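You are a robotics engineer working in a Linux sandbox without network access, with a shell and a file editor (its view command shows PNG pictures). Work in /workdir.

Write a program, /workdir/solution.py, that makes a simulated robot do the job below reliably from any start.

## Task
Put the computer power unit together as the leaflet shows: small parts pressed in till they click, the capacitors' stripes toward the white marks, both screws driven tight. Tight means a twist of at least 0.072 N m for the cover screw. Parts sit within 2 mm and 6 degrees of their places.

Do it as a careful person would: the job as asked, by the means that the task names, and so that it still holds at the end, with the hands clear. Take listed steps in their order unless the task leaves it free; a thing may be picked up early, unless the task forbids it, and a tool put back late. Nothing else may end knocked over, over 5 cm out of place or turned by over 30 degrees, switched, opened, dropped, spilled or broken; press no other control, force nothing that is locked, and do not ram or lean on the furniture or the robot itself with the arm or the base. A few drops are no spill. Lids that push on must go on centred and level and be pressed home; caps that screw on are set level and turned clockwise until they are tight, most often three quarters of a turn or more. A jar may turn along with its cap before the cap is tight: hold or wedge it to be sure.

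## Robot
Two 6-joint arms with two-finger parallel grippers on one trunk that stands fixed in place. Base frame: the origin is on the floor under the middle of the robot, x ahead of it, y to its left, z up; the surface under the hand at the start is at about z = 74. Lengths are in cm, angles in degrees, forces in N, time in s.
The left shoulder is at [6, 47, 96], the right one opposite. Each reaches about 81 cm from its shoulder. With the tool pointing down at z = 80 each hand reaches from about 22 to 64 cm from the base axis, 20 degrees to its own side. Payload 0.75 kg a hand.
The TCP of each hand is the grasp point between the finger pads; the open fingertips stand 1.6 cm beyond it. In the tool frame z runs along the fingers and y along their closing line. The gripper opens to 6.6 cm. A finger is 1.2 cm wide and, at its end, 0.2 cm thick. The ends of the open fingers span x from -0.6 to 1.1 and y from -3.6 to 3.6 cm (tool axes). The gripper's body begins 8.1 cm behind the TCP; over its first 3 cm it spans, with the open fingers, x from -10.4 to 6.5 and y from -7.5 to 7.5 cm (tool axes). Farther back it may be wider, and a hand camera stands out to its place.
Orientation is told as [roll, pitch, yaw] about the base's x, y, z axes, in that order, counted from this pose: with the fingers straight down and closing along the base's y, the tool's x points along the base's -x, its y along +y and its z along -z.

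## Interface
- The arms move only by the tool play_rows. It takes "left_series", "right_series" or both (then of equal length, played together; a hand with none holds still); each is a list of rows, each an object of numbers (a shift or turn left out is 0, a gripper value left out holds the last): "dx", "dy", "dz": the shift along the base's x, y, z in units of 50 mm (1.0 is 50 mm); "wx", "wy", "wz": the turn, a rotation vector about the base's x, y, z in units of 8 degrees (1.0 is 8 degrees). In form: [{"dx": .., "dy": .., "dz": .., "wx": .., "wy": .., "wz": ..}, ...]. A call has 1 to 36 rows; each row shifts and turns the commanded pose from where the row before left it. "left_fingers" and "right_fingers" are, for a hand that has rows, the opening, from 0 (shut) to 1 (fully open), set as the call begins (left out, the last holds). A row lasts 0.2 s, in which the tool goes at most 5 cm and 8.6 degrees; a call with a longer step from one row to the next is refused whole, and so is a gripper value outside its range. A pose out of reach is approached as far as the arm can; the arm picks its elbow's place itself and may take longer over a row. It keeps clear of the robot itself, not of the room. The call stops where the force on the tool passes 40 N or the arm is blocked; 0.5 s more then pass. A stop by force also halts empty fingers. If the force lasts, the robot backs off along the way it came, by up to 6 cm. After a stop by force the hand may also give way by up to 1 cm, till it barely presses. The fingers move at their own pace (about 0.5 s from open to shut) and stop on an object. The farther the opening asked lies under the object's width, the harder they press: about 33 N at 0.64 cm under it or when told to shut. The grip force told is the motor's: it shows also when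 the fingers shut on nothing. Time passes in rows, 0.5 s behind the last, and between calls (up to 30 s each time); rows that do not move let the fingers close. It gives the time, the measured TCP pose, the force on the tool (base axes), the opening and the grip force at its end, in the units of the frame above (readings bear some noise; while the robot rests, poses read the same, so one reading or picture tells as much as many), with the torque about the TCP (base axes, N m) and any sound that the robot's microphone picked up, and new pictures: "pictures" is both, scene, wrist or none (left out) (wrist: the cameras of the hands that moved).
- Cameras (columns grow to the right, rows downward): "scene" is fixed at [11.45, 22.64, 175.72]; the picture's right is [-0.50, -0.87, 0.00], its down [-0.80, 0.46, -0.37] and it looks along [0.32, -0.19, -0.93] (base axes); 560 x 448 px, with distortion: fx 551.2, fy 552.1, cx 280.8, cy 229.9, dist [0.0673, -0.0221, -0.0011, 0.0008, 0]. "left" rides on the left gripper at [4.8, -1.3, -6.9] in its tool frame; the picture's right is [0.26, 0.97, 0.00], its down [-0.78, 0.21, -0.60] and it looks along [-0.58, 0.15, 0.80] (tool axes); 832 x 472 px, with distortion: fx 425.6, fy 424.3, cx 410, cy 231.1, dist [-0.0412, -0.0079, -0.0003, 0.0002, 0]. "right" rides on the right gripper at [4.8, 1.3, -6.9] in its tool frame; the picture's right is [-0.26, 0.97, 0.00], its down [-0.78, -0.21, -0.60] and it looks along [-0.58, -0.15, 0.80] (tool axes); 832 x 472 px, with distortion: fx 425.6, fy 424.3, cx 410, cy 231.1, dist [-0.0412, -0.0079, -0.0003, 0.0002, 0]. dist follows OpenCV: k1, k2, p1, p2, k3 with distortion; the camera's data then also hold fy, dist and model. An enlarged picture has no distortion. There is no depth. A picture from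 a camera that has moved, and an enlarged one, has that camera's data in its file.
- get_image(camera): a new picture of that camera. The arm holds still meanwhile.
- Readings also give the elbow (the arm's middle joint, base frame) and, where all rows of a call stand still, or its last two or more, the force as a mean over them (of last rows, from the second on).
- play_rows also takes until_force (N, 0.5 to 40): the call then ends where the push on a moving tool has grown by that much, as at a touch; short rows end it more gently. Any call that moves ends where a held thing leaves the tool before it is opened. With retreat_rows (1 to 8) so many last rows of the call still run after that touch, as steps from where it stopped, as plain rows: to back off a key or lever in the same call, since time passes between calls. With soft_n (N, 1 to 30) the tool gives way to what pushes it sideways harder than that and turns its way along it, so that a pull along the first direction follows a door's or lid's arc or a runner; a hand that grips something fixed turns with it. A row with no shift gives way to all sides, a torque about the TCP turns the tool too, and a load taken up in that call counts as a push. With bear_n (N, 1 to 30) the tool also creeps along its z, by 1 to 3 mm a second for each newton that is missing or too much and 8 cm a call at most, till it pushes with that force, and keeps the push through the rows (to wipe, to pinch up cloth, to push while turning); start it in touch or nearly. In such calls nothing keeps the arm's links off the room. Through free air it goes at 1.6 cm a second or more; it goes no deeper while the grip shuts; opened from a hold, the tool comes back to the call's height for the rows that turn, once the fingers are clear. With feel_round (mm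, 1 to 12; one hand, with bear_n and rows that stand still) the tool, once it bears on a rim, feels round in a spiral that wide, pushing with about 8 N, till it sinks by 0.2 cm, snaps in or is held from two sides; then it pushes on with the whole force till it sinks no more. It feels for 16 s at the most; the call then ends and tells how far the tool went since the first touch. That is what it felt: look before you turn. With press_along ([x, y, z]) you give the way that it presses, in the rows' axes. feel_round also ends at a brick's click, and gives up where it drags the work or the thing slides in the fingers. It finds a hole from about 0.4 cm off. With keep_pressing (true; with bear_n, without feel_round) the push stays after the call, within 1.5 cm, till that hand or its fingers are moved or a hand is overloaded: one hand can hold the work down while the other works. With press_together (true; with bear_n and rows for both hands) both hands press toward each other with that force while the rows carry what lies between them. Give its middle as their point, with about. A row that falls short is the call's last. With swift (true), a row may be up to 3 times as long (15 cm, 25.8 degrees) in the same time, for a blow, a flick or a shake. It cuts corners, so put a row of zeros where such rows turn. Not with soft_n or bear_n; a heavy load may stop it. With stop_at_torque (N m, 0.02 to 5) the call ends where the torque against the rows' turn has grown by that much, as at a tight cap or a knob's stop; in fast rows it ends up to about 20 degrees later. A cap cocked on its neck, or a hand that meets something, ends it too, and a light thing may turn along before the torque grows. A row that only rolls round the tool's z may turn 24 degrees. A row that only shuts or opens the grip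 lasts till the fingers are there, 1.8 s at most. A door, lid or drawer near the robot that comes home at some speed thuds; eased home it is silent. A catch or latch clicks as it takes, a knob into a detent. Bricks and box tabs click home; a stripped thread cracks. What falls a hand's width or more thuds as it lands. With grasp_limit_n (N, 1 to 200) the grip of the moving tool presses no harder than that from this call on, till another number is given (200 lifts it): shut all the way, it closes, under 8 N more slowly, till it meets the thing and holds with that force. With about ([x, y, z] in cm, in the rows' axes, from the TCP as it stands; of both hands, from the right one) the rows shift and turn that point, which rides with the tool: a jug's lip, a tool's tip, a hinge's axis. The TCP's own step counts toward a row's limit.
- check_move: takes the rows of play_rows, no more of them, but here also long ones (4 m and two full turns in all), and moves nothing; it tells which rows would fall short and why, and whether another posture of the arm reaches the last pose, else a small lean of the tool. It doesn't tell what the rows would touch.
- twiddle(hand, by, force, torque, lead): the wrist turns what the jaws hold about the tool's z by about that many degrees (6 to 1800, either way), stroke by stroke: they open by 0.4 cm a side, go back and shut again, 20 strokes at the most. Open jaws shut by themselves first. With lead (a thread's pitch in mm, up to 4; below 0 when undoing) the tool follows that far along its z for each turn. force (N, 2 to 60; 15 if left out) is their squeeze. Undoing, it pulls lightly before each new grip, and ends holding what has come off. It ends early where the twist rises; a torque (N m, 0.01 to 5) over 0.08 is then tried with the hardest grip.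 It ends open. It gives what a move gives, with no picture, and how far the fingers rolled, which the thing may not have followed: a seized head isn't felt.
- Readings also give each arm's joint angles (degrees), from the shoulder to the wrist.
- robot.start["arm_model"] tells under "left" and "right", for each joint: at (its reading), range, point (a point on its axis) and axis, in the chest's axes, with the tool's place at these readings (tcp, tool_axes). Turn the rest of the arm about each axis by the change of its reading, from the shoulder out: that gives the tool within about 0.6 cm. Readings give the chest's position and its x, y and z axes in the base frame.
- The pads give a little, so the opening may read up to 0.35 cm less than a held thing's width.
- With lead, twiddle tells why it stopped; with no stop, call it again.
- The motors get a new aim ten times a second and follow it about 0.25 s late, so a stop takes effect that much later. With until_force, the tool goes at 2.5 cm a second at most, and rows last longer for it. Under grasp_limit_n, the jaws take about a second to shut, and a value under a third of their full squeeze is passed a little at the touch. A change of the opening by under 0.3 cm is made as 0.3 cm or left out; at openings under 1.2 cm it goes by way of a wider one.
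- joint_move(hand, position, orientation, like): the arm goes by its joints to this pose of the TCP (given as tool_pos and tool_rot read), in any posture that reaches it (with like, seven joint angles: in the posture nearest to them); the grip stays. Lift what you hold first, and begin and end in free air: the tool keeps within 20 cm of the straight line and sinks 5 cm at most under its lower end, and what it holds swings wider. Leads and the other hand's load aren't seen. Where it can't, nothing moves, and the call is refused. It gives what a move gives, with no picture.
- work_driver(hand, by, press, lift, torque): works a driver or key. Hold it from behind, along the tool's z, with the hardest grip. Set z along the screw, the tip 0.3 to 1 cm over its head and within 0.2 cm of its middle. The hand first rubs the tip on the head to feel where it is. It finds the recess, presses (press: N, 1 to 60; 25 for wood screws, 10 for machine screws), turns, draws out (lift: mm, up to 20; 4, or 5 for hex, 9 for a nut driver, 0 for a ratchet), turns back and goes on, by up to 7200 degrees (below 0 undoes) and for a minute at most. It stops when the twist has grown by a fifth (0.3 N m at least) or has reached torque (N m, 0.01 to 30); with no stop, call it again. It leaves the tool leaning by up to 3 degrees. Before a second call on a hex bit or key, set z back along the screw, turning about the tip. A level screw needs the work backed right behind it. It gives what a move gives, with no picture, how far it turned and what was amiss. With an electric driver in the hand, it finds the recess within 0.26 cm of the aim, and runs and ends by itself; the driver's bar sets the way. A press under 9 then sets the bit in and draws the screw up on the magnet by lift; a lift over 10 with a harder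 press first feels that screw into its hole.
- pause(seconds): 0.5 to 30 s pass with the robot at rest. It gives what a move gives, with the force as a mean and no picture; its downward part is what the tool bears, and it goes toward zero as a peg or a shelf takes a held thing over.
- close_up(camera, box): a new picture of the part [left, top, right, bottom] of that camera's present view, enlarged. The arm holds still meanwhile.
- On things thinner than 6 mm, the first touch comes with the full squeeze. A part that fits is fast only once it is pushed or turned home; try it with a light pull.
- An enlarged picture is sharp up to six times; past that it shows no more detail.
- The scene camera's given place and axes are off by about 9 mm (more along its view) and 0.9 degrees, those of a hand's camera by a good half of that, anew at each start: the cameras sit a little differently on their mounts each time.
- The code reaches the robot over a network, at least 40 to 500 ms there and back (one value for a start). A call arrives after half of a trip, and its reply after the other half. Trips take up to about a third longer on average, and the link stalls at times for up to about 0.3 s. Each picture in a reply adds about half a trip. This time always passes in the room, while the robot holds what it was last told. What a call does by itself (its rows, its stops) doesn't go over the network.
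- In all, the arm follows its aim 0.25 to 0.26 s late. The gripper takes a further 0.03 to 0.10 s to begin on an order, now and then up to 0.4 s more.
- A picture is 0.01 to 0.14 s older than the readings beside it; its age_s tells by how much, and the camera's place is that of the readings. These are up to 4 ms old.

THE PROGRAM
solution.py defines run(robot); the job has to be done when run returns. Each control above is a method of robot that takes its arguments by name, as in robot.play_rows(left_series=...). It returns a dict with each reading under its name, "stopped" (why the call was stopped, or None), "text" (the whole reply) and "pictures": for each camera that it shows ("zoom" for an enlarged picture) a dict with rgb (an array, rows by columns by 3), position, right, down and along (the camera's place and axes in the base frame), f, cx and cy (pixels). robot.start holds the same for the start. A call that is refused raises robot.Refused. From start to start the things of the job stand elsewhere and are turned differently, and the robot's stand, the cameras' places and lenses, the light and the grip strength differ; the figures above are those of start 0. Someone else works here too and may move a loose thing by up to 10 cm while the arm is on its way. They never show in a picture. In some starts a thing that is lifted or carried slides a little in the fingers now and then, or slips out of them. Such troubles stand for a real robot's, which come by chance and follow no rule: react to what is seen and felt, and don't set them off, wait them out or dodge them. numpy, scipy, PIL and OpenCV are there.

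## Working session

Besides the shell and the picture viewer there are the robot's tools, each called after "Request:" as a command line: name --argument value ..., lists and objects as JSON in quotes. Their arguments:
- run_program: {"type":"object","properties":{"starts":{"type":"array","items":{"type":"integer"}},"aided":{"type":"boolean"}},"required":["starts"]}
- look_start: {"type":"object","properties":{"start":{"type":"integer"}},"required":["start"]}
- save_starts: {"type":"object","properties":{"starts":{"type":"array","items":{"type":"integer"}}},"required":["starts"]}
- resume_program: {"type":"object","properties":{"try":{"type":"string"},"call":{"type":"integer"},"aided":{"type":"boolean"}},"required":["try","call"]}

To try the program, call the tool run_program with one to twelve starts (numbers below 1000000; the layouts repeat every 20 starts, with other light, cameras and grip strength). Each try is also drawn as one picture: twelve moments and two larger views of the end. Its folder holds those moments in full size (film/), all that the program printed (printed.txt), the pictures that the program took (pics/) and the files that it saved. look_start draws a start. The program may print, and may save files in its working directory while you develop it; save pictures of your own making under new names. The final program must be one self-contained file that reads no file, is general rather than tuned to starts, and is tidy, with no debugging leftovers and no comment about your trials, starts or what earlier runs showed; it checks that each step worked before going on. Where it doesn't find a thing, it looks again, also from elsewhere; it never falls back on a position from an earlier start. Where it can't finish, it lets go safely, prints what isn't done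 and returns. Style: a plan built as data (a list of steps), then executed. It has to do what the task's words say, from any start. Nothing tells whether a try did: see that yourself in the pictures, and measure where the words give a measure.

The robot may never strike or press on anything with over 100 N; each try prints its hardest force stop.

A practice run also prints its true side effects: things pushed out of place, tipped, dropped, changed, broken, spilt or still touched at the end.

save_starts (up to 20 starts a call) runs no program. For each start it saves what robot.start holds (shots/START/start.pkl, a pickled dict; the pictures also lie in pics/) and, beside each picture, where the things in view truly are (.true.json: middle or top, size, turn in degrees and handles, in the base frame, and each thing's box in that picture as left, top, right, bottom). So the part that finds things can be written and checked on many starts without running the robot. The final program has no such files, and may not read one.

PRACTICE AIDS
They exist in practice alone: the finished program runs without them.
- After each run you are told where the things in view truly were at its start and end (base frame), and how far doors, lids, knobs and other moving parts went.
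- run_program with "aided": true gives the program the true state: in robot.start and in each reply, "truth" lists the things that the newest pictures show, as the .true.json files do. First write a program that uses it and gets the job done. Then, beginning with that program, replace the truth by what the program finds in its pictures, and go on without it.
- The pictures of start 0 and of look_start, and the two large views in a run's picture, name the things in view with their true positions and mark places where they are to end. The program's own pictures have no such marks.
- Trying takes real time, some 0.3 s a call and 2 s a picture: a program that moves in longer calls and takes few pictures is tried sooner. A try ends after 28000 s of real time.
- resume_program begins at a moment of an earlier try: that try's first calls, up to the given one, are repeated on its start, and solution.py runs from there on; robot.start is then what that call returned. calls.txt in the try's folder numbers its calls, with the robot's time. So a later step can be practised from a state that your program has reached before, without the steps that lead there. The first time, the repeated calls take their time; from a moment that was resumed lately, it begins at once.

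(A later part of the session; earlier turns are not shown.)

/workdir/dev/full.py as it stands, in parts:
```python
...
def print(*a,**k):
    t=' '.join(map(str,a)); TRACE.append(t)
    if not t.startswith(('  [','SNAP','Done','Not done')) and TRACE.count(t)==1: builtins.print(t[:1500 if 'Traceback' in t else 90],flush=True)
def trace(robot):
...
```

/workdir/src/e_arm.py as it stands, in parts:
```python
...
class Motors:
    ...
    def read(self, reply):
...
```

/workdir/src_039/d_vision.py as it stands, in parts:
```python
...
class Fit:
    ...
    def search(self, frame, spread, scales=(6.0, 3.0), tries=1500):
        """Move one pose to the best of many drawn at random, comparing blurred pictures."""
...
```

Request:
run_program --starts '[32,33,34,35,36,37,38,39,40,41,42,43]'

```text
start 32: the program ran to its end; ended at 2810 s after 1528 calls; force stops 0; side effects: psu driver is still touched; picture: runs/043_start32/film.png
truly, at the start (base frame, cm): supply board middle [53.5, 17.6, 78.6], turned -90.0 degrees; case fan middle [52.7, 37.8, 79.2], turned 86.0 degrees; supply cover middle [52.5, -19.0, 79.8], turned -90.0 degrees; ceramic fuse middle [36.0, 17.5, 76.3], turned -90.0 degrees; copper choke middle [38.0, 6.5, 75.8], turned 85.0 degrees; control card middle [36.0, 27.0, 77.8], turned -90.0 degrees; capacitor middle [44.2, 34.4, 76.3], turned 72.0 degrees; capacitor middle [35.5, 1.0, 76.3], turned 13.0 degrees; cover screw middle [35.4, -24.0, 75.5], turned -102.0 degrees; cross screwdriver middle [38.8, -30.9, 85.4], turned -115.0 degrees; steel supply case middle [48.5, 0.4, 79.3], turned -90.0 degrees; brown work board middle [47.5, 0.5, 78.3], turned -90.0 degrees
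truly, at the end (base frame, cm): case fan middle [46.4, -5.5, 79.4], turned -90.0 degrees; supply cover middle [48.5, 0.5, 80.5], turned -90.0 degrees; cover screw middle [43.8, 6.9, 83.3], turned -22.0 degrees; cross screwdriver middle [39.0, -30.8, 88.0], turned -128.0 degrees; steel supply case middle [48.6, 0.4, 79.3], turned -90.0 degrees; brown work board middle [47.5, 0.5, 78.3], turned -90.0 degrees; power unit leaflet middle [76.0, -10.9, 87.3], turned -85.0 degrees
Setback: the choke is not where it was.
Setback: the right hand finds no clear way.
Could not drive the first screw tight: the right hand finds no clear way.
The hands are not clear: the right hand finds no clear way.
calls 1528 pics 364 real 3352 s, robot 2516 s

start 33: the program ran to its end; ended at 3443 s after 1704 calls; force stops 0; side effects: psu driver is still touched; picture: runs/043_start33/film.png
truly, at the start (base frame, cm): supply board middle [43.5, 17.6, 78.6], turned -90.0 degrees; case fan middle [34.4, 36.6, 79.2], turned 103.0 degrees; supply cover middle [42.5, -19.0, 79.8], turned -90.0 degrees; copper choke middle [41.2, 35.5, 75.8], turned -150.0 degrees; control card middle [26.0, 27.0, 77.8], turned -90.0 degrees; capacitor middle [37.9, 31.2, 76.3], turned -62.0 degrees; capacitor middle [25.8, 2.9, 76.3], turned -95.0 degrees; steel supply case middle [38.5, 0.4, 79.3], turned -90.0 degrees; cross screwdriver middle [28.8, -30.9, 85.4], turned -115.0 degrees; brown work board middle [37.5, 0.5, 78.3], turned -90.0 degrees; power unit leaflet middle [68.6, 1.3, 87.3], turned -96.0 degrees
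truly, at the end (base frame, cm): supply board middle [38.6, 1.1, 78.3], turned -90.0 degrees; supply cover middle [38.5, 0.5, 80.5], turned 90.0 degrees; cover screw middle [43.4, -5.9, 83.3], turned 56.0 degrees; cover screw middle [33.7, 6.9, 83.3], turned 80.0 degrees; cross screwdriver middle [23.6, -47.4, 106.5], turned 178.0 degrees
Setback: the bit does not come out of the screw.
Setback: the driver has slipped.
Could not drive the second screw tight: the driver has slipped.
The hands are not clear: the driver has slipped.
calls 1704 pics 349 real 4097 s, robot 3291 s

start 34: the program ran to its end; ended at 3228 s after 1658 calls; force stops 0; side effects: none; picture: runs/043_start34/film.png
truly, at the start (base frame, cm): supply board middle [38.5, 22.6, 78.6], turned -90.0 degrees; case fan middle [35.0, 43.4, 79.2], turned -110.0 degrees; supply cover middle [37.6, -22.3, 79.8], turned 70.0 degrees; copper choke middle [30.8, 33.1, 75.8], turned -151.0 degrees; control card middle [21.0, 32.0, 77.8], turned -90.0 degrees; capacitor middle [23.2, 11.6, 76.3], turned 134.0 degrees; capacitor middle [22.7, 6.8, 76.3], turned 139.0 degrees; steel supply case middle [33.5, 5.4, 79.3], turned -90.0 degrees; cross screwdriver middle [23.8, -25.9, 85.4], turned -114.0 degrees; brown work board middle [32.5, 5.5, 78.3], turned -90.0 degrees; power unit leaflet middle [61.2, 6.4, 87.3], turned -86.0 degrees
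truly, at the end (base frame, cm): supply cover middle [33.5, 5.5, 80.5], turned -90.0 degrees; cross screwdriver middle [23.7, -26.2, 85.4], turned -89.0 degrees; replacement battery middle [41.5, -68.5, 74.9], turned 2.0 degrees
Setback: the screw 1 is not where it was.
Setback: the choke does not come up.
calls 1658 pics 380 real 3858 s, robot 2933 s

start 35: the program ran to its end; ended at 1447 s after 667 calls; force stops 1, the hardest at 40 N; side effects: psu fan is still touched; picture: runs/043_start35/film.png
truly, at the start (base frame, cm): supply board middle [48.5, 17.6, 78.6], turned -90.0 degrees; case fan middle [55.8, 32.0, 79.2], turned -9.0 degrees; supply cover middle [43.4, -17.6, 79.8], turned 83.0 degrees; ceramic fuse middle [31.0, 17.5, 76.3], turned -90.0 degrees; copper choke middle [36.5, 22.4, 76.1], turned 108.0 degrees; control card middle [31.0, 27.0, 77.8], turned -90.0 degrees; capacitor middle [42.8, 29.7, 76.3], turned 163.0 degrees; capacitor middle [53.6, 1.5, 76.3], turned 153.0 degrees; cover screw middle [29.3, 20.7, 75.5], turned -61.0 degrees; cover screw middle [29.8, -13.8, 75.5], turned -153.0 degrees; steel supply case middle [43.5, 0.4, 79.3], turned -90.0 degrees; cross screwdriver middle [33.8, -30.9, 85.4], turned -114.0 degrees; brown work board middle [42.5, 0.5, 78.3], turned -90.0 degrees; power unit leaflet middle [73.4, 2.1, 87.3], turned -89.0 degrees
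truly, at the end (base frame, cm): supply board middle [43.3, 1.1, 78.3], turned -90.0 degrees; case fan middle [39.2, -5.7, 85.5], turned -90.0 degrees; supply cover middle [43.3, -17.6, 79.8], turned 83.0 degrees; copper choke middle [42.7, 4.0, 78.1], turned 90.0 degrees; control card middle [39.9, 0.1, 78.8], turned -90.0 degrees; capacitor middle [47.6, 3.7, 78.3], turned -90.0 degrees; capacitor middle [47.6, 0.2, 78.3], turned -86.0 degrees; cover screw middle [29.8, -13.8, 75.5], turned -153.0 degrees; steel supply case middle [43.4, 0.3, 79.3], turned -90.0 degrees; brown work board middle [42.4, 0.5, 78.3], turned -90.0 degrees; cross screwdriver middle [33.8, -30.9, 85.4], turned -115.0 degrees; power unit leaflet middle [73.4, 2.1, 87.3], turned -89.0 degrees
Setback: the fan has turned in the fingers.
Setback: the left hand finds no clear way.
Could not slide in the fan: the left hand finds no clear way.
The hands are not clear: the left hand finds no clear way.
calls 667 pics 177 real 1687 s, robot 1084 s

start 36: the program ran to its end; ended at 2914 s after 1462 calls; force stops 0; side effects: none; picture: runs/043_start36/film.png
truly, at the start (base frame, cm): supply board middle [43.5, 22.6, 78.6], turned -90.0 degrees; case fan middle [50.7, 33.7, 79.2], turned -164.0 degrees; supply cover middle [42.5, -21.8, 79.8], turned -118.0 degrees; ceramic fuse middle [26.0, 22.5, 76.3], turned -90.0 degrees; copper choke middle [34.4, 29.4, 75.8], turned -91.0 degrees; control card middle [26.0, 32.0, 77.8], turned -90.0 degrees; capacitor middle [26.2, -10.4, 76.3], turned 51.0 degrees; capacitor middle [31.6, 34.7, 76.3], turned 85.0 degrees; cover screw middle [28.0, -15.6, 75.5], turned -163.0 degrees; cover screw middle [27.9, -3.0, 75.5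], turned -163.0 degrees; steel supply case middle [38.5, 5.4, 79.3], turned -90.0 degrees; brown work board middle [37.5, 5.5, 78.3], turned -90.0 degrees; power unit leaflet middle [68.0, 7.4, 87.3], turned -86.0 degrees
truly, at the end (base frame, cm): case fan middle [36.4, -0.6, 79.4], turned -90.0 degrees; supply cover middle [38.5, 5.5, 80.5], turned 90.0 degrees; cross screwdriver middle [28.3, -25.8, 85.4], turned -62.0 degrees; replacement battery middle [46.5, -68.5, 74.9], turned 2.0 degrees
calls 1462 pics 332 real 3572 s, robot 2819 s

start 37: the program ran to its end; ended at 3062 s after 1560 calls; force stops 0; side effects: none; picture: runs/043_start37/film.png
truly, at the start (base frame, cm): supply board middle [53.5, 17.6, 78.6], turned -90.0 degrees; case fan middle [60.7, 34.7, 79.2], turned 128.0 degrees; supply cover middle [52.5, -19.0, 79.8], turned -90.0 degrees; ceramic fuse middle [36.0, 17.5, 76.3], turned -90.0 degrees; copper choke middle [44.1, 30.1, 75.8], turned 158.0 degrees; control card middle [36.0, 27.0, 77.8], turned -90.0 degrees; capacitor middle [60.2, 8.2, 76.3], turned 35.0 degrees; capacitor middle [52.1, 32.6, 76.3], turned -31.0 degrees; cover screw middle [34.9, -21.4, 75.5], turned -108.0 degrees; cover screw middle [45.4, -28.7, 75.5], turned -36.0 degrees; cross screwdriver middle [38.8, -30.9, 85.4], turned -115.0 degrees; steel supply case middle [48.5, 0.4, 79.3], turned -90.0 degrees; brown work board middle [47.5, 0.5, 78.3], turned -90.0 degrees
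truly, at the end (base frame, cm): supply cover middle [48.5, 0.5, 80.5], turned -90.0 degrees; cover screw middle [43.8, 6.9, 83.3], turned -90.0 degrees; cross screwdriver middle [38.5, -30.6, 85.4], turned -70.0 degrees
calls 1560 pics 332 real 3687 s, robot 3010 s

start 38: the program ran to its end; ended at 1067 s after 631 calls; force stops 0; side effects: none; picture: runs/043_start38/film.png
truly, at the start (base frame, cm): supply board middle [53.5, 17.6, 78.6], turned -90.0 degrees; case fan middle [37.6, 32.1, 79.2], turned 94.0 degrees; supply cover middle [52.5, -19.0, 79.8], turned -90.0 degrees; ceramic fuse middle [36.0, 17.5, 76.3], turned -90.0 degrees; copper choke middle [51.8, 33.6, 75.8], turned -117.0 degrees; control card middle [36.0, 27.0, 77.8], turned -90.0 degrees; capacitor middle [35.9, -1.5, 76.3], turned 162.0 degrees; capacitor middle [40.4, 11.2, 76.3], turned 118.0 degrees; cover screw middle [43.1, -11.5, 75.5], turned -23.0 degrees; cover screw middle [41.4, -21.3, 75.5], turned -11.0 degrees; cross screwdriver middle [38.8, -30.9, 85.4], turned -115.0 degrees; steel supply case middle [48.5, 0.4, 79.3], turned -90.0 degrees; brown work board middle [47.5, 0.5, 78.3], turned -90.0 degrees
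truly, at the end (base frame, cm): supply board middle [48.5, 1.1, 78.3], turned -90.0 degrees; case fan middle [37.4, 32.1, 79.2], turned 95.0 degrees; supply cover middle [52.5, -19.0, 79.8], turned -90.0 degrees; ceramic fuse middle [43.2, 2.5, 77.5], turned -90.0 degrees; copper choke middle [47.9, 4.1, 78.1], turned -90.0 degrees; control card middle [45.1, 0.2, 78.8], turned -90.0 degrees; capacitor middle [51.8, 3.4, 77.9], turned -78.0 degrees; capacitor middle [52.8, 0.2, 78.3], turned -88.0 degrees; cover screw middle [43.1, -11.5, 75.5], turned -23.0 degrees; cover screw middle [41.4, -21.3, 75.5], turned -11.0 degrees; cross screwdriver middle [38.8, -30.9, 85.4], turned -115.0 degrees
Setback: the choke is not where it was.
Setback: the capacitor 2 is not where it was.
Could not press in the second capacitor: the capacitor 2 is not where it was.
calls 631 pics 199 real 1401 s, robot 771 s

start 39: the program ran to its end; ended at 2432 s after 1150 calls; force stops 0; side effects: psu cover is still touched; picture: runs/043_start39/film.png
truly, at the start (base frame, cm): supply board middle [48.5, 17.6, 78.6], turned -90.0 degrees; case fan middle [50.3, 28.2, 79.2], turned -172.0 degrees; supply cover middle [47.2, -22.5, 79.8], turned 115.0 degrees; ceramic fuse middle [31.0, 17.5, 76.3], turned -90.0 degrees; copper choke middle [30.7, 8.3, 75.8], turned 53.0 degrees; control card middle [31.0, 27.0, 77.8], turned -90.0 degrees; capacitor middle [43.0, 36.1, 76.3], turned -68.0 degrees; capacitor middle [38.3, 32.5, 76.3], turned 40.0 degrees; cover screw middle [41.6, 10.9, 75.5], turned -123.0 degrees; cover screw middle [29.6, -21.5, 75.5], turned -139.0 degrees; cross screwdriver middle [33.8, -30.9, 85.4], turned -114.0 degrees; steel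 supply case middle [43.5, 0.4, 79.3], turned -90.0 degrees; brown work board middle [42.5, 0.5, 78.3], turned -90.0 degrees
truly, at the end (base frame, cm): case fan middle [41.4, -5.5, 79.4], turned -90.0 degrees; supply cover middle [43.6, 0.5, 80.5], turned -90.0 degrees; cover screw middle [38.8, 6.9, 83.3], turned 5.0 degrees; cover screw middle [48.4, -5.9, 83.3], turned 15.0 degrees; steel supply case middle [43.6, 0.3, 79.3], turned -90.0 degrees; brown work board middle [42.6, 0.5, 78.3], turned -90.0 degrees; power unit leaflet middle [70.3, 7.0, 87.3], turned -89.0 degrees; cross screwdriver middle [33.9, -30.9, 85.4], turned -116.0 degrees
Setback: the left hand was stopped on its way.
Setback: the right hand cannot reach that far.
solution.py:1040: RuntimeWarning: invalid value encountered in cast
  cells = np.clip((points[..., :2] - self.CORNER) / self.CELL + 0.5, 0, np.subtract(self.SHAPE, 1)).astype(int)
^^
  File "solution.py", line 2374, in run_down
    travel(scene, arm, about(centre(2.5), 
calls 1150 pics 269 real 2995 s, robot 2235 s

start 40: the program ran to its end; ended at 3018 s after 1524 calls; force stops 0; side effects: none; picture: runs/043_start40/film.png
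truly, at the start (base frame, cm): supply board middle [48.5, 22.6, 78.6], turned -90.0 degrees; case fan middle [35.4, 37.4, 79.2], turned 164.0 degrees; supply cover middle [47.4, -17.9, 79.8], turned 69.0 degrees; ceramic fuse middle [31.0, 22.5, 76.3], turned -90.0 degrees; copper choke middle [43.6, 37.6, 75.8], turned -57.0 degrees; control card middle [31.0, 32.0, 77.8], turned -90.0 degrees; capacitor middle [32.5, -3.2, 76.3], turned 76.0 degrees; capacitor middle [52.4, 41.1, 76.3], turned -55.0 degrees; cover screw middle [37.7, -4.1, 75.5], turned -167.0 degrees; cover screw middle [35.2, -19.8, 75.5], turned 155.0 degrees; cross screwdriver middle [33.8, -25.9, 85.4], turned -114.0 degrees; steel supply case middle [43.5, 5.4, 79.3], turned -90.0 degrees; brown work board middle [42.5, 5.5, 78.3], turned -90.0 degrees; power unit leaflet middle [72.1, 3.7, 87.3], turned -86.0 degrees
truly, at the end (base frame, cm): case fan middle [41.4, -0.6, 79.4], turned -90.0 degrees; supply cover middle [43.6, 5.4, 80.5], turned 90.0 degrees; cross screwdriver middle [33.7, -25.7, 85.4], turned -96.0 degrees
Setback: the screw 2 does not come up.
calls 1524 pics 313 real 3707 s, robot 2929 s

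start 41: the program ran to its end; ended at 2666 s after 1434 calls; force stops 0; side effects: none; picture: runs/043_start41/film.png
truly, at the start (base frame, cm): supply board middle [38.5, 27.6, 78.6], turned -90.0 degrees; case fan middle [35.8, 47.6, 79.2], turned 83.0 degrees; supply cover middle [38.6, -16.2, 79.8], turned -81.0 degrees; ceramic fuse middle [21.0, 27.5, 76.3], turned -90.0 degrees; copper choke middle [43.1, 43.4, 75.8], turned -118.0 degrees; control card middle [21.0, 37.0, 77.8], turned -90.0 degrees; capacitor middle [31.9, -3.6, 76.3], turned -26.0 degrees; capacitor middle [37.4, 37.0, 76.3], turned 93.0 degrees; cover screw middle [47.0, 16.2, 75.5], turned -18.0 degrees; steel supply case middle [33.5, 10.4, 79.3], turned -90.0 degrees; cross screwdriver middle [23.8, -20.9, 85.4], turned -115.0 degrees; brown work board middle [32.5, 10.5, 78.3], turned -90.0 degrees; power unit leaflet middle [63.6, 6.9, 87.3], turned -91.0 degrees
truly, at the end (base frame, cm): supply cover middle [33.6, 10.4, 80.5], turned 90.0 degrees; cover screw middle [38.4, 4.0, 83.3], turned -46.0 degrees; cross screwdriver middle [23.7, -20.7, 85.4], turned -96.0 degrees; replacement battery middle [41.5, -63.5, 74.9], turned 2.0 degrees
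Setback: the fan has turned in the fingers.
Setback: the fan is not where it was.
calls 1434 pics 327 real 3427 s, robot 2625 s

start 42: the program ran to its end; ended at 3075 s after 1471 calls; force stops 0; side effects: none; picture: runs/043_start42/film.png
truly, at the start (base frame, cm): supply board middle [43.5, 17.6, 78.6], turned -90.0 degrees; case fan middle [28.0, 35.8, 79.2], turned -114.0 degrees; supply cover middle [42.5, -19.0, 79.8], turned -90.0 degrees; ceramic fuse middle [26.0, 17.5, 76.3], turned -90.0 degrees; copper choke middle [33.2, 18.2, 76.0], turned -54.0 degrees; control card middle [26.0, 27.0, 77.8], turned -90.0 degrees; capacitor middle [50.9, -0.2, 76.3], turned -7.0 degrees; capacitor middle [24.9, 12.5, 76.3], turned -16.0 degrees; cover screw middle [25.8, -23.8, 75.5], turned -151.0 degrees; cover screw middle [50.5, 5.4, 75.5], turned -16.0 degrees; cross screwdriver middle [28.8, -30.9, 85.4], turned -115.0 degrees; steel supply case middle [38.5, 0.4, 79.3], turned -90.0 degrees; brown work board middle [37.5, 0.5, 78.3], turned -90.0 degrees
truly, at the end (base frame, cm): case fan middle [36.4, -5.5, 79.4], turned -90.0 degrees; supply cover middle [38.6, 0.4, 80.5], turned 90.0 degrees; cover screw middle [33.8, 6.8, 83.3], turned -74.0 degrees; cover screw middle [43.4, -6.0, 83.3], turned -62.0 degrees; cross screwdriver middle [28.8, -30.7, 85.4], turned -108.0 degrees
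Setback: the screw 1 is not where it was.
calls 1471 pics 343 real 3664 s, robot 2773 s

start 43: the program ran to its end; ended at 3105 s after 1581 calls; force stops 0; side effects: none; picture: runs/043_start43/film.png
truly, at the start (base frame, cm): supply board middle [48.5, 17.6, 78.6], turned -90.0 degrees; case fan middle [54.3, 34.2, 79.2], turned 23.0 degrees; supply cover middle [46.1, -28.3, 79.8], turned -96.0 degrees; ceramic fuse middle [31.0, 17.5, 76.3], turned -90.0 degrees; copper choke middle [41.6, 38.3, 75.8], turned 163.0 degrees; control card middle [31.0, 27.0, 77.8], turned -90.0 degrees; capacitor middle [32.6, -9.6, 76.3], turned 2.0 degrees; capacitor middle [39.2, 20.8, 76.3], turned 6.0 degrees; cover screw middle [28.8, -19.7, 75.5], turned 155.0 degrees; cover screw middle [35.2, -24.7, 75.5], turned -47.0 degrees; steel supply case middle [43.5, 0.4, 79.3], turned -90.0 degrees; cross screwdriver middle [33.8, -30.9, 85.4], turned -114.0 degrees; brown work board middle [42.5, 0.5, 78.3], turned -90.0 degrees; power unit leaflet middle [71.0, -3.4, 87.3], turned -86.0 degrees
truly, at the end (base frame, cm): supply cover middle [43.5, 0.5, 80.5], turned 90.0 degrees; cover screw middle [38.8, 6.9, 83.3], turned -19.0 degrees; cross screwdriver middle [33.6, -31.2, 85.4], turned -67.0 degrees
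Setback: the capacitor 1 is not where it was.
Setback: the screw 2 has turned in the fingers.
calls 1581 pics 370 real 3818 s, robot 3004 s
```

```bash
cd /workdir; cat > dev/ins.py <<'EOF'
import re,sys,glob
SEAT={'fuse':(-5.29,2.01,2.15),'choke':(-0.57,3.60,1.16),'card':(-3.38,-0.29,1.23),'capacitor 1':(4.35,-0.2,1.16),'capacitor 2':(4.35,3.31,1.16),'screw':(4.83,6.47,7.77),'board':(0,.64,1.08),'fan':(-2.2,-5.99,.25),'cover':(0,0,.73)}
for d in sorted(glob.glob('/workdir/runs/%s*'%sys.argv[1])):
    L=open(d+'/trace.txt').read().split('\n'); out=d[-7:]+':'; last=None
    for i,l in enumerate(L):
        if 'touch left' in l:
            m=re.search(r'look .*? (\w+(?: [12])?) ([\d.]+)/\d+ \((\S+) (\S+) (\S+)\|.*ray \[(.*?)\]',L[i+1]) or re.search(r'look .*? (\w+(?: [12])?) ([\d.]+)/\d+ \((\S+) (\S+) (\S+)\|.*ray \[(.*?)\]',L[i+2])
            if not m: out+=' push'; continue
            n=m[1]; s=SEAT.get(n) or SEAT[n.split()[0]]; p=[float(m[k]) for k in (3,4,5)]
            if n.startswith('screw'): s=(s[0]*(1 if p[0]>0 else -1),s[1]*(1 if p[1]>0 else -1),s[2])
            if n in('board','cover','fan') and len(sys.argv)<3: continue
            if n!=last: out+=' |%s%s r%.0f'%(n[:2],n[-1] if n[-1] in '12' else '',__import__('math').degrees(__import__('math').acos(-float(m[6].split()[2])))); last=n
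            out+=' %.2f'%(p[2]-s[2])
        if 'pressed' in l and last and last[:2] not in('bo','co','fa','sc'): out+='!' if l.endswith('1') else '?'
    print(out)
EOF
python3 dev/ins.py 043
```

```text
start32: |fu r31 0.29! |ch r26 0.16! |ca r11 0.04! |ca1 r8 0.03! |ca2 r8 0.09!? push?? |sc1 r57 0.14 |sc2 r11 0.61 0.63 0.59 0.67 0.20
start33: |fu r27 0.48 0.10! |ch r20 -0.04! |ca r22 0.02! |ca1 r18 0.05! |ca2 r20 0.16!? push?? |sc1 r65 0.57 0.80 0.80 0.81 0.82 0.80 -0.06 |sc2 r8 0.58 -0.09
start34: |fu r27 0.30! |ch r37 0.37 0.37 0.20! |ca r22 0.45 0.08! |ca1 r24 0.03! |ca2 r23 -0.10!? push?? |sc1 r8 -0.03 |sc2 r68 0.82 -0.03
start35: |fu r36 0.46 0.32! |ch r16 0.05! |ca r14 -0.09! |ca1 r8 0.01! |ca2 r14 0.05!
start36: |fu r26 0.13! |ch r18 0.15! |ca r22 0.17! |ca1 r22 0.06! |ca2 r27 0.07!? push?? |sc1 r8 0.16 |sc2 r8 0.48 0.09
start37: |fu r24 0.05! |ch r16 0.40 0.03! |ca r14 0.01! |ca1 r0 -0.01! |ca2 r8 0.08!? push?? |sc1 r59 0.01 |sc2 r67 0.59 0.81 0.60 0.80 0.80 -0.04
start38: |fu r30 0.13! |ch r18 0.11! |ca r16 0.04! |ca1 r11 0.04! |ca2 r8 0.03?
start39: |fu r36 0.39 0.07! |ch r24 0.25! |ca r27 0.05! |ca1 r11 0.41 0.00! |ca2 r16 0.09!? push?? |sc1 r63 0.11 |sc2 r11 0.71 0.19
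start40: |fu r38 0.43 0.49 0.34! |ch r20 0.20! |ca r18 0.00! |ca1 r30 0.12! |ca2 r23 0.07!? push?? |sc1 r61 0.78 0.18 |sc2 r11 -0.12
start41: |fu r38 0.42 0.41 0.50 0.50 0.51 0.51! |ch r18 -0.06! |ca r18 0.51 0.02! |ca1 r20 -0.04! |ca2 r20 0.03!? push?? |sc1 r8 -0.06 |sc2 r26 0.80 0.85 0.83 0.83 0.15
start42: |fu r28 0.15! |ch r18 0.13! |ca r20 0.53 0.05! |ca1 r28 0.07! |ca2 r22 0.10!? push?? |sc1 r14 0.98 0.98 0.97 0.10 |sc2 r87 -0.12
start43: |fu r35 0.39 0.51 0.73 0.67 0.62 0.48! |ch r24 0.12! |ca r16 0.38! |ca1 r11 0.03! |ca2 r16 0.06!? push?? |sc1 r63 0.17 |sc2 r8 -0.10 0.85 0.10
```

```bash
cd /workdir && echo "=== 38"; grep -A26 "PLAN capacitor 2.*final True" runs/043_start38/trace.txt | tail -n 22| cut -c1-150 | head -24; echo "=== 35"; grep -A22 "PLAN fan.*final True" runs/043_start35/trace.txt | cut -c1-190 | head -24
```

```text
=== 38
  [568 t964] trim left [-0.05 -0.06  0.    0.13 -0.19  0.28]
  [569 t967] trim left [-0.03 -0.03 -0.1   0.16 -0.   -0.09]
  [572 t971] look lz reg 0.82/163 capacitor 2 0.85/238 (-11.84 10.85 2.40|-0 1 -118) ray [-0.06  0.15 -0.99] pic 179
  [572 t971] picked capacitor 2 opening 2.06
  [575 t985] travel left (4.80 3.34 7.59|176 0 34) q [  49   57   45  -19   63 -125] cpu 0.4
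  [577 t985] look lwz reg 0.74/2315 capacitor 2 0.86/278 (4.39 3.22 3.63|-1 1 -0) ray [-0.12 -0.13 -0.98] pic 181
  [578 t988] trim left [ 0.    0.02  0.21 -0.24  0.02  0.22]
  [579 t988] look lz reg 0.71/1125 capacitor 2 0.84/140 (4.24 3.24 1.79|-0 0 -0) ray [-0.11 -0.11 -0.99] pic 182
  [581 t992] trim left [-0.02  0.04  0.04 -0.17 -0.17  0.17]
  [586 t999] touch left [-0.07  0.14 -0.29  0.23  0.06 -0.66] F [ 8.1 -8.8 10.9]
  [587 t999] look lz reg 0.69/1064 capacitor 2 0.82/129 (4.36 3.18 1.19|-0 -1 1) ray [-0.1  -0.12 -0.99] pic 183
  [595 t1011] pressed clicked 0
  [596 t1011] look lz reg 0.64/1102 capacitor 2 0.61/130 (4.02 3.08 1.41|-0 2 1) ray [-0.13 -0.12 -0.98] pic 184
  [600 t1027] travel left (5.13 3.36 9.34|-85 149 -20) q [ 44  57  40  -5  67 104] cpu 0.1
  [602 t1027] look lwz reg 0.67/2243 capacitor 2 0.29/273 (4.47 3.46 1.31|-4 -0 -1) pic 186
Setback: the capacitor 2 is not where it was.
  [604 t1033] travel left (3.10 3.40 23.58|111 -125 38) q [ 41  39  49  12  67 121] cpu 0.1
  [605 t1033] look lw reg 0.77/1267 pic 187
  [606 t1033] look lz reg 0.69/1685 capacitor 2 0.25/158 (4.47 3.34 1.36|-3 -0 -1) pic 188
  [608 t1037] travel left (4.40 3.80 14.42|111 -124 40) q [ 40  43  61  14  51 116] cpu 0.1
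  [610 t1037] look lwz reg 0.72/3163 capacitor 2 0.32/206 (4.42 3.09 1.37|-0 -1 2) pic 190
Setback: the capacitor 2 is not where it was.
=== 35
  [578 t1249] PLAN fan left lean 30>30 w2.5 final True to (-1.16 -6.08 1.90|-0 0 0) cpu 0
  [579 t1255] travel left (13.16 30.78 11.71|-118 -103 -32) q [ 28  47  59 -28  86 -65] cpu 0.1
  [581 t1255] look lwz reg 0.87/463 fan 0.64/257 (12.37 31.60 -0.01|-0 -0 81) pic 162
  [584 t1263] trim left [-0.02  0.    0.3  -0.33  0.28 -0.53]
  [585 t1263] look lz reg 0.85/194 fan 0.66/133 (12.36 31.61 -0.01|-0 -0 81) pic 163
  [587 t1267] trim left [ 0.07  0.02  0.07 -0.3  -0.21 -0.09]
  [591 t1275] trim left [ 0.01  0.03 -0.03 -0.5  -0.28  0.14]
  [594 t1280] look lz reg 0.88/186 fan 0.79/125 (11.96 31.81 2.38|1 -0 81) ray [ 0.04  0.04 -1.  ] pic 164
  [594 t1280] picked fan opening 2.41
  [596 t1287] travel left (-1.80 -5.40 19.56|173 1 46) q [  64   53   31  -26   82 -115] cpu 0.1
  [598 t1287] look lwz reg 0.75/1181 fan 0.69/252 (-2.04 -5.61 11.26|-1 1 0) ray [ 0.02 -0.06 -1.  ] pic 166
  [603 t1300] trim left [-0.02  0.03  0.04  0.32  0.14 -0.17]
  [604 t1300] look lz reg 0.74/489 fan 0.66/137 (-2.27 -5.67 8.98|-0 0 0) ray [ 0.03 -0.05 -1.  ] pic 167
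  [606 t1304] trim left [-0.03 -0.    0.11  0.25  0.   -0.21]
  [608 t1310] trim left [-0.04 -0.01  0.08  0.34 -0.01 -0.31]
  [609 t1310] look lz reg 0.69/447 fan 0.47/130 (-2.26 -6.05 5.47|-0 0 0) ray [ 0.03 -0.05 -1.  ] pic 168
  [611 t1310] look lwz reg 0.71/869 fan 0.54/241 (-1.95 -6.14 5.56|-1 -3 1) ray [ 0.05 -0.06 -1.  ] pic 170
  [621 t1333] trim left [-0.01  0.03 -0.21  0.53 -0.7  -0.15]
  [627 t1350] PLAY left False: stops so far: 1, the hardest at 40 N | stopped in row 7 (left hand): the force on the tool passed its limit at 40 N (the readings are from after the stop); the
  [632 t1362] trim left [-1.41 -0.22 -0.91  0.69  1.19 -0.76]
  [644 t1383] touch left [-2.26 -0.15 -0.04  1.29  0.8  -1.34] F [ 8.1 14.8 18. ]
  [645 t1383] look lz reg 0.62/555 fan 0.40/68 (-0.07 -5.95 1.67|-1 1 1) ray [ 0.   -0.06 -1.  ] pic 171
  [647 t1383] look lwz reg 0.64/1072 fan 0.55/148 (0.23 -5.84 1.61|-1 -1 -1) ray [ 0.02 -0.05 -1.  ] pic 173
```

```bash
cd /workdir && ls && wc -l src/*.py && ls runs | tail -15
```

```text
build.py
dev
lv.py
mont.py
pics
runs
shots
solution.py
src
src_039
src_ctx6
start0
tab.py
v
   131 src/a_geom.py
   108 src/b_mesh.py
   178 src/c_models.py
   359 src/d_vision.py
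   186 src/e_arm.py
   152 src/f_terrain.py
   196 src/g_scene.py
   219 src/h_search.py
   176 src/i_grasp.py
   255 src/j_moving.py
   316 src/k_handling.py
   262 src/l_screws.py
    66 src/m_plan.py
  2604 total
040_start1
041_start23
042_start31
043_start32
043_start33
043_start34
043_start35
043_start36
043_start37
043_start38
043_start39
043_start40
043_start41
043_start42
043_start43
```

```bash
cd /workdir && cat src/e_arm.py
```

```text
# ---------------------------------------------------------------- arms

SIDES = {'left': 1, 'right': -1}
FULL_OPENING = 6.6
ROW_SHIFT, ROW_TURN = 5.0, 8.0
FRICTION_BAND = np.array([0.2, 0.58, 0.24, 0.06, 0.05, 0.15])
ROCKING = np.array([0, 0, 0, 0, 0, 1.2])
GRAVITY_SAG = np.array([0.0, -1.4, -0.2, 0.0, 0.0, 0.0])
STIFFNESS = np.array([0.75, 4.6, 4.0, 0.33, 0.65, 0.18])
WANDER = np.array([0.05, 0.05, 0.05, 0.2, 0.2, 0.2])


class Trouble(Exception):
    """A step went wrong; the text tells how."""


def camera_pose(picture):
    axes = np.c_[picture['right'], picture['down'], picture['along']]
    return pose(picture['position'], Rotation.from_matrix(axes).as_matrix())


def as_row(step):
    return dict(zip(('dx', 'dy', 'dz', 'wx', 'wy', 'wz'), (step / np.repeat([ROW_SHIFT, ROW_TURN], 3)).tolist()))


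def rows_between(start, end):
    step = gap(start, end)
    count = int(max(norm(step[:3]) / ROW_SHIFT, norm(step[3:]) / ROW_TURN) / 0.95) + 1
    return [as_row(step / count)] * count


class Motors:
    """Drives an arm by its joint readings.

    A joint moves only once its command is ahead of it by its friction band. That
    lead is tracked, and is added to each move in the way that the joint has to go.
    """

    def __init__(self, robot, side):
        self.robot, self.side = robot, side
        self.kinematics = Kinematics((6.0, 47.0 * SIDES[side], 96.0), -SIDES[side])
        self.lead, self.push, self.clicked = np.zeros(6), np.zeros(6), False
        self.read(robot.start)

    def read(self, reply):
        side = self.side
        rotation = Rotation.from_euler('xyz', reply[side + '_tool_rot'], degrees=True).as_matrix() @ DOWN
        self.reply = reply
        self.locate(pose(reply[side + '_tool_pos'], rotation))
        self.opening = reply[side + '_gripper_width']
        self.force = np.array(reply.get(side + '_mean force', reply[side + '_force']))
        self.clicked |= 'snap' in reply['text'] or 'click' in reply['text']

    def locate(self, reading):
        self.reading, self.joints = reading, self.kinematics.backward(reading)

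    def crept(self, note, news):
        """Note where the arm is after it has stood still: its joints creep towards the command meanwhile."""
        command = self.joints + self.lead
        note(news)
        self.lead = command - self.joints

    def leverage(self, joints):
        """How much each joint is loaded, against a hand that is 50 cm out."""
        return np.array([1, norm((self.kinematics.forward(joints)[:3, 3] - self.kinematics.shoulder)[:2]) / 50, 1, 1, 1, 1])

    def rows(self, commands):
        tools = [self.kinematics.forward(q + GRAVITY_SAG * self.leverage(q)) for q in [self.joints + self.lead, *commands]]
        return [row for start, end in zip(tools, tools[1:]) for row in rows_between(start, end)]

    def play(self, commands, fine=False, **options):
        """Lead the command through these joint angles; tells whether every row was played.

        The robot ignores steps under about a millimetre, so fine moves rock the hand a little as they go.
        """
        if not np.isfinite(commands).all():
            raise Trouble(f'the {self.side} hand cannot reach that far')
        if fine:
            commands = [q + ROCKING * (-1)**k for k, q in enumerate(commands + commands[-1:])] + commands[-1:]
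        rows = self.rows(commands)
        for first in range(0, len(rows), 36):
            self.read(self.robot.play_rows(**{self.side + '_series': rows[first:first + 36]}, **options))
            if self.reply['stopped'] or 'out of reach' in self.reply['text']:
                self.lead, self.push = np.zeros(6), np.zeros(6)
                return False
        self.lead = commands[-1] - self.joints
        return True

    def follow(self, path, touching=False, pushes=None, **options):
        """Move along these joint angles, with a further lead for each if it is to push; tells whether every row was played."""
        band = FRICTION_BAND * self.leverage(path[-1])
        lead, way, commands = self.lead - self.push, np.zeros(6), []
        last = turned = self.joints
        for joints in path:
            now = np.where(np.abs(joints - last) > 0.03, np.sign(joints - last), 0)
            turned = np.where(now * way < 0, last, turned)
            way, last = np.where(now, now, way), np.where(now, joints, last)
            lead = np.where(now, now * np.maximum(band, now * lead), lead)
            commands.append(joints + lead)
        pushes = np.zeros((len(commands), 6)) if pushes is None else pushes
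        commands, self.push = list(commands + pushes), pushes[-1]
        if not self.play(commands + commands[-1:], **options):
            return False
        if not touching:
            self.lead = np.where((self.joints - turned) * way > 0.1, way * band, self.lead)
        return True

    def ease(self):
        """Have the next move begin without the lead that has built up against something."""
        self.push = self.lead

    def set_opening(self, width, wait=3):
        fingers = {self.side + '_fingers': float(np.clip(width / FULL_OPENING, 0, 1))}
        self.play([self.joints + self.lead] * wait, **fingers)

    def gape(self):
        """The true gap between the fingers; the reading is less while they squeeze."""
        return self.opening + 0.15 * (self.reply[self.side + '_finger_force'] > 15)

    def may_reach(self, joints):
        """Whether the robot finds this posture clear of its own body."""
        tools = [self.kinematics.forward(q) for q in np.linspace(self.joints, joints, 8)]
        rows = [as_row(gap(start, end)) for start, end in zip(tools, tools[1:])]
        return "robot's body" not in self.robot.check_move(**{self.side + '_series': rows})['text']


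class Arm(Motors):
    """An arm in the world's axes. A Kalman filter learns, from each look, where the hand truly is.

    Its state holds four errors of six numbers each: of the robot's stand, of the
    joint readings, of the hand on the wrist, and a small rest that wanders as the arm moves.
    """

    def __init__(self, robot, side):
        self.errors, self.stand = np.zeros(24), np.eye(4)
        self.doubt = spread_of(1.5, 1.5, 1, 0.4, 0.4, 2, *[2.0] * 6, *[0.12] * 3, *[0.7] * 3, *WANDER)
        self.reading, self.failed_poses = None, []
        super().__init__(robot, side)
        self.mount = self.told_mount = inverse(self.reading) @ camera_pose(robot.start['pictures'][side])

    def locate(self, reading):
        before = self.reading
        super().locate(reading)
        if before is not None:
            kept = math.exp(-norm(gap(before, self.reading) / np.repeat([8.0, 25.0], 3)))
            fade = np.r_[np.ones(18), np.full(6, kept)]
            self.errors *= fade
            self.doubt *= np.outer(fade, fade)
            self.doubt[18:, 18:] += (1 - kept**2) * spread_of(*WANDER)

    def ends(self):
        stand, _, hand, wander = self.errors.reshape(4, 6)
        return nudged(np.eye(4), stand) @ self.stand, nudged(np.eye(4), hand + wander)

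    def tool(self, joints=None):
        stand, hand = self.ends()
        return stand @ self.kinematics.forward((self.joints if joints is None else joints) + self.errors[6:12]) @ hand

    def joints_for(self, tools):
        stand, hand = self.ends()
        return self.kinematics.backward(inverse(stand) @ tools @ inverse(hand)) - self.errors[6:12]

    def jacobian(self, joints=None):
        joints = self.joints if joints is None else joints
        return both(self.ends()[0]) @ self.kinematics.jacobian(joints + self.errors[6:12])

    def spine(self):
        """Points along the hand and the forearm."""
        tool, points, _ = self.kinematics.chain(self.joints + self.errors[6:12])
        return carry(self.ends()[0], np.linspace([tool[:3, 3], points[3]], points[[3, 2]], 4).reshape(-1, 3))

    def sensitivity(self):
        tool = self.tool()
        return np.hstack([lever(tool[:3, 3]), self.jacobian(), both(tool), both(tool)])

    def belief(self):
        rows = self.sensitivity()
        return Belief(self.side, 'world', self.tool(), rows @ self.doubt @ rows.T)

    def learn(self, belief):
        """Take over what a fit made of this arm's own belief."""
        rows, before = self.sensitivity(), self.belief().spread
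        gain = self.doubt @ rows.T @ np.linalg.inv(before)
        for _ in range(3):
            self.errors += gain @ gap(self.tool(), belief.mean)
        self.doubt -= gain @ (before - belief.spread) @ gain.T
```

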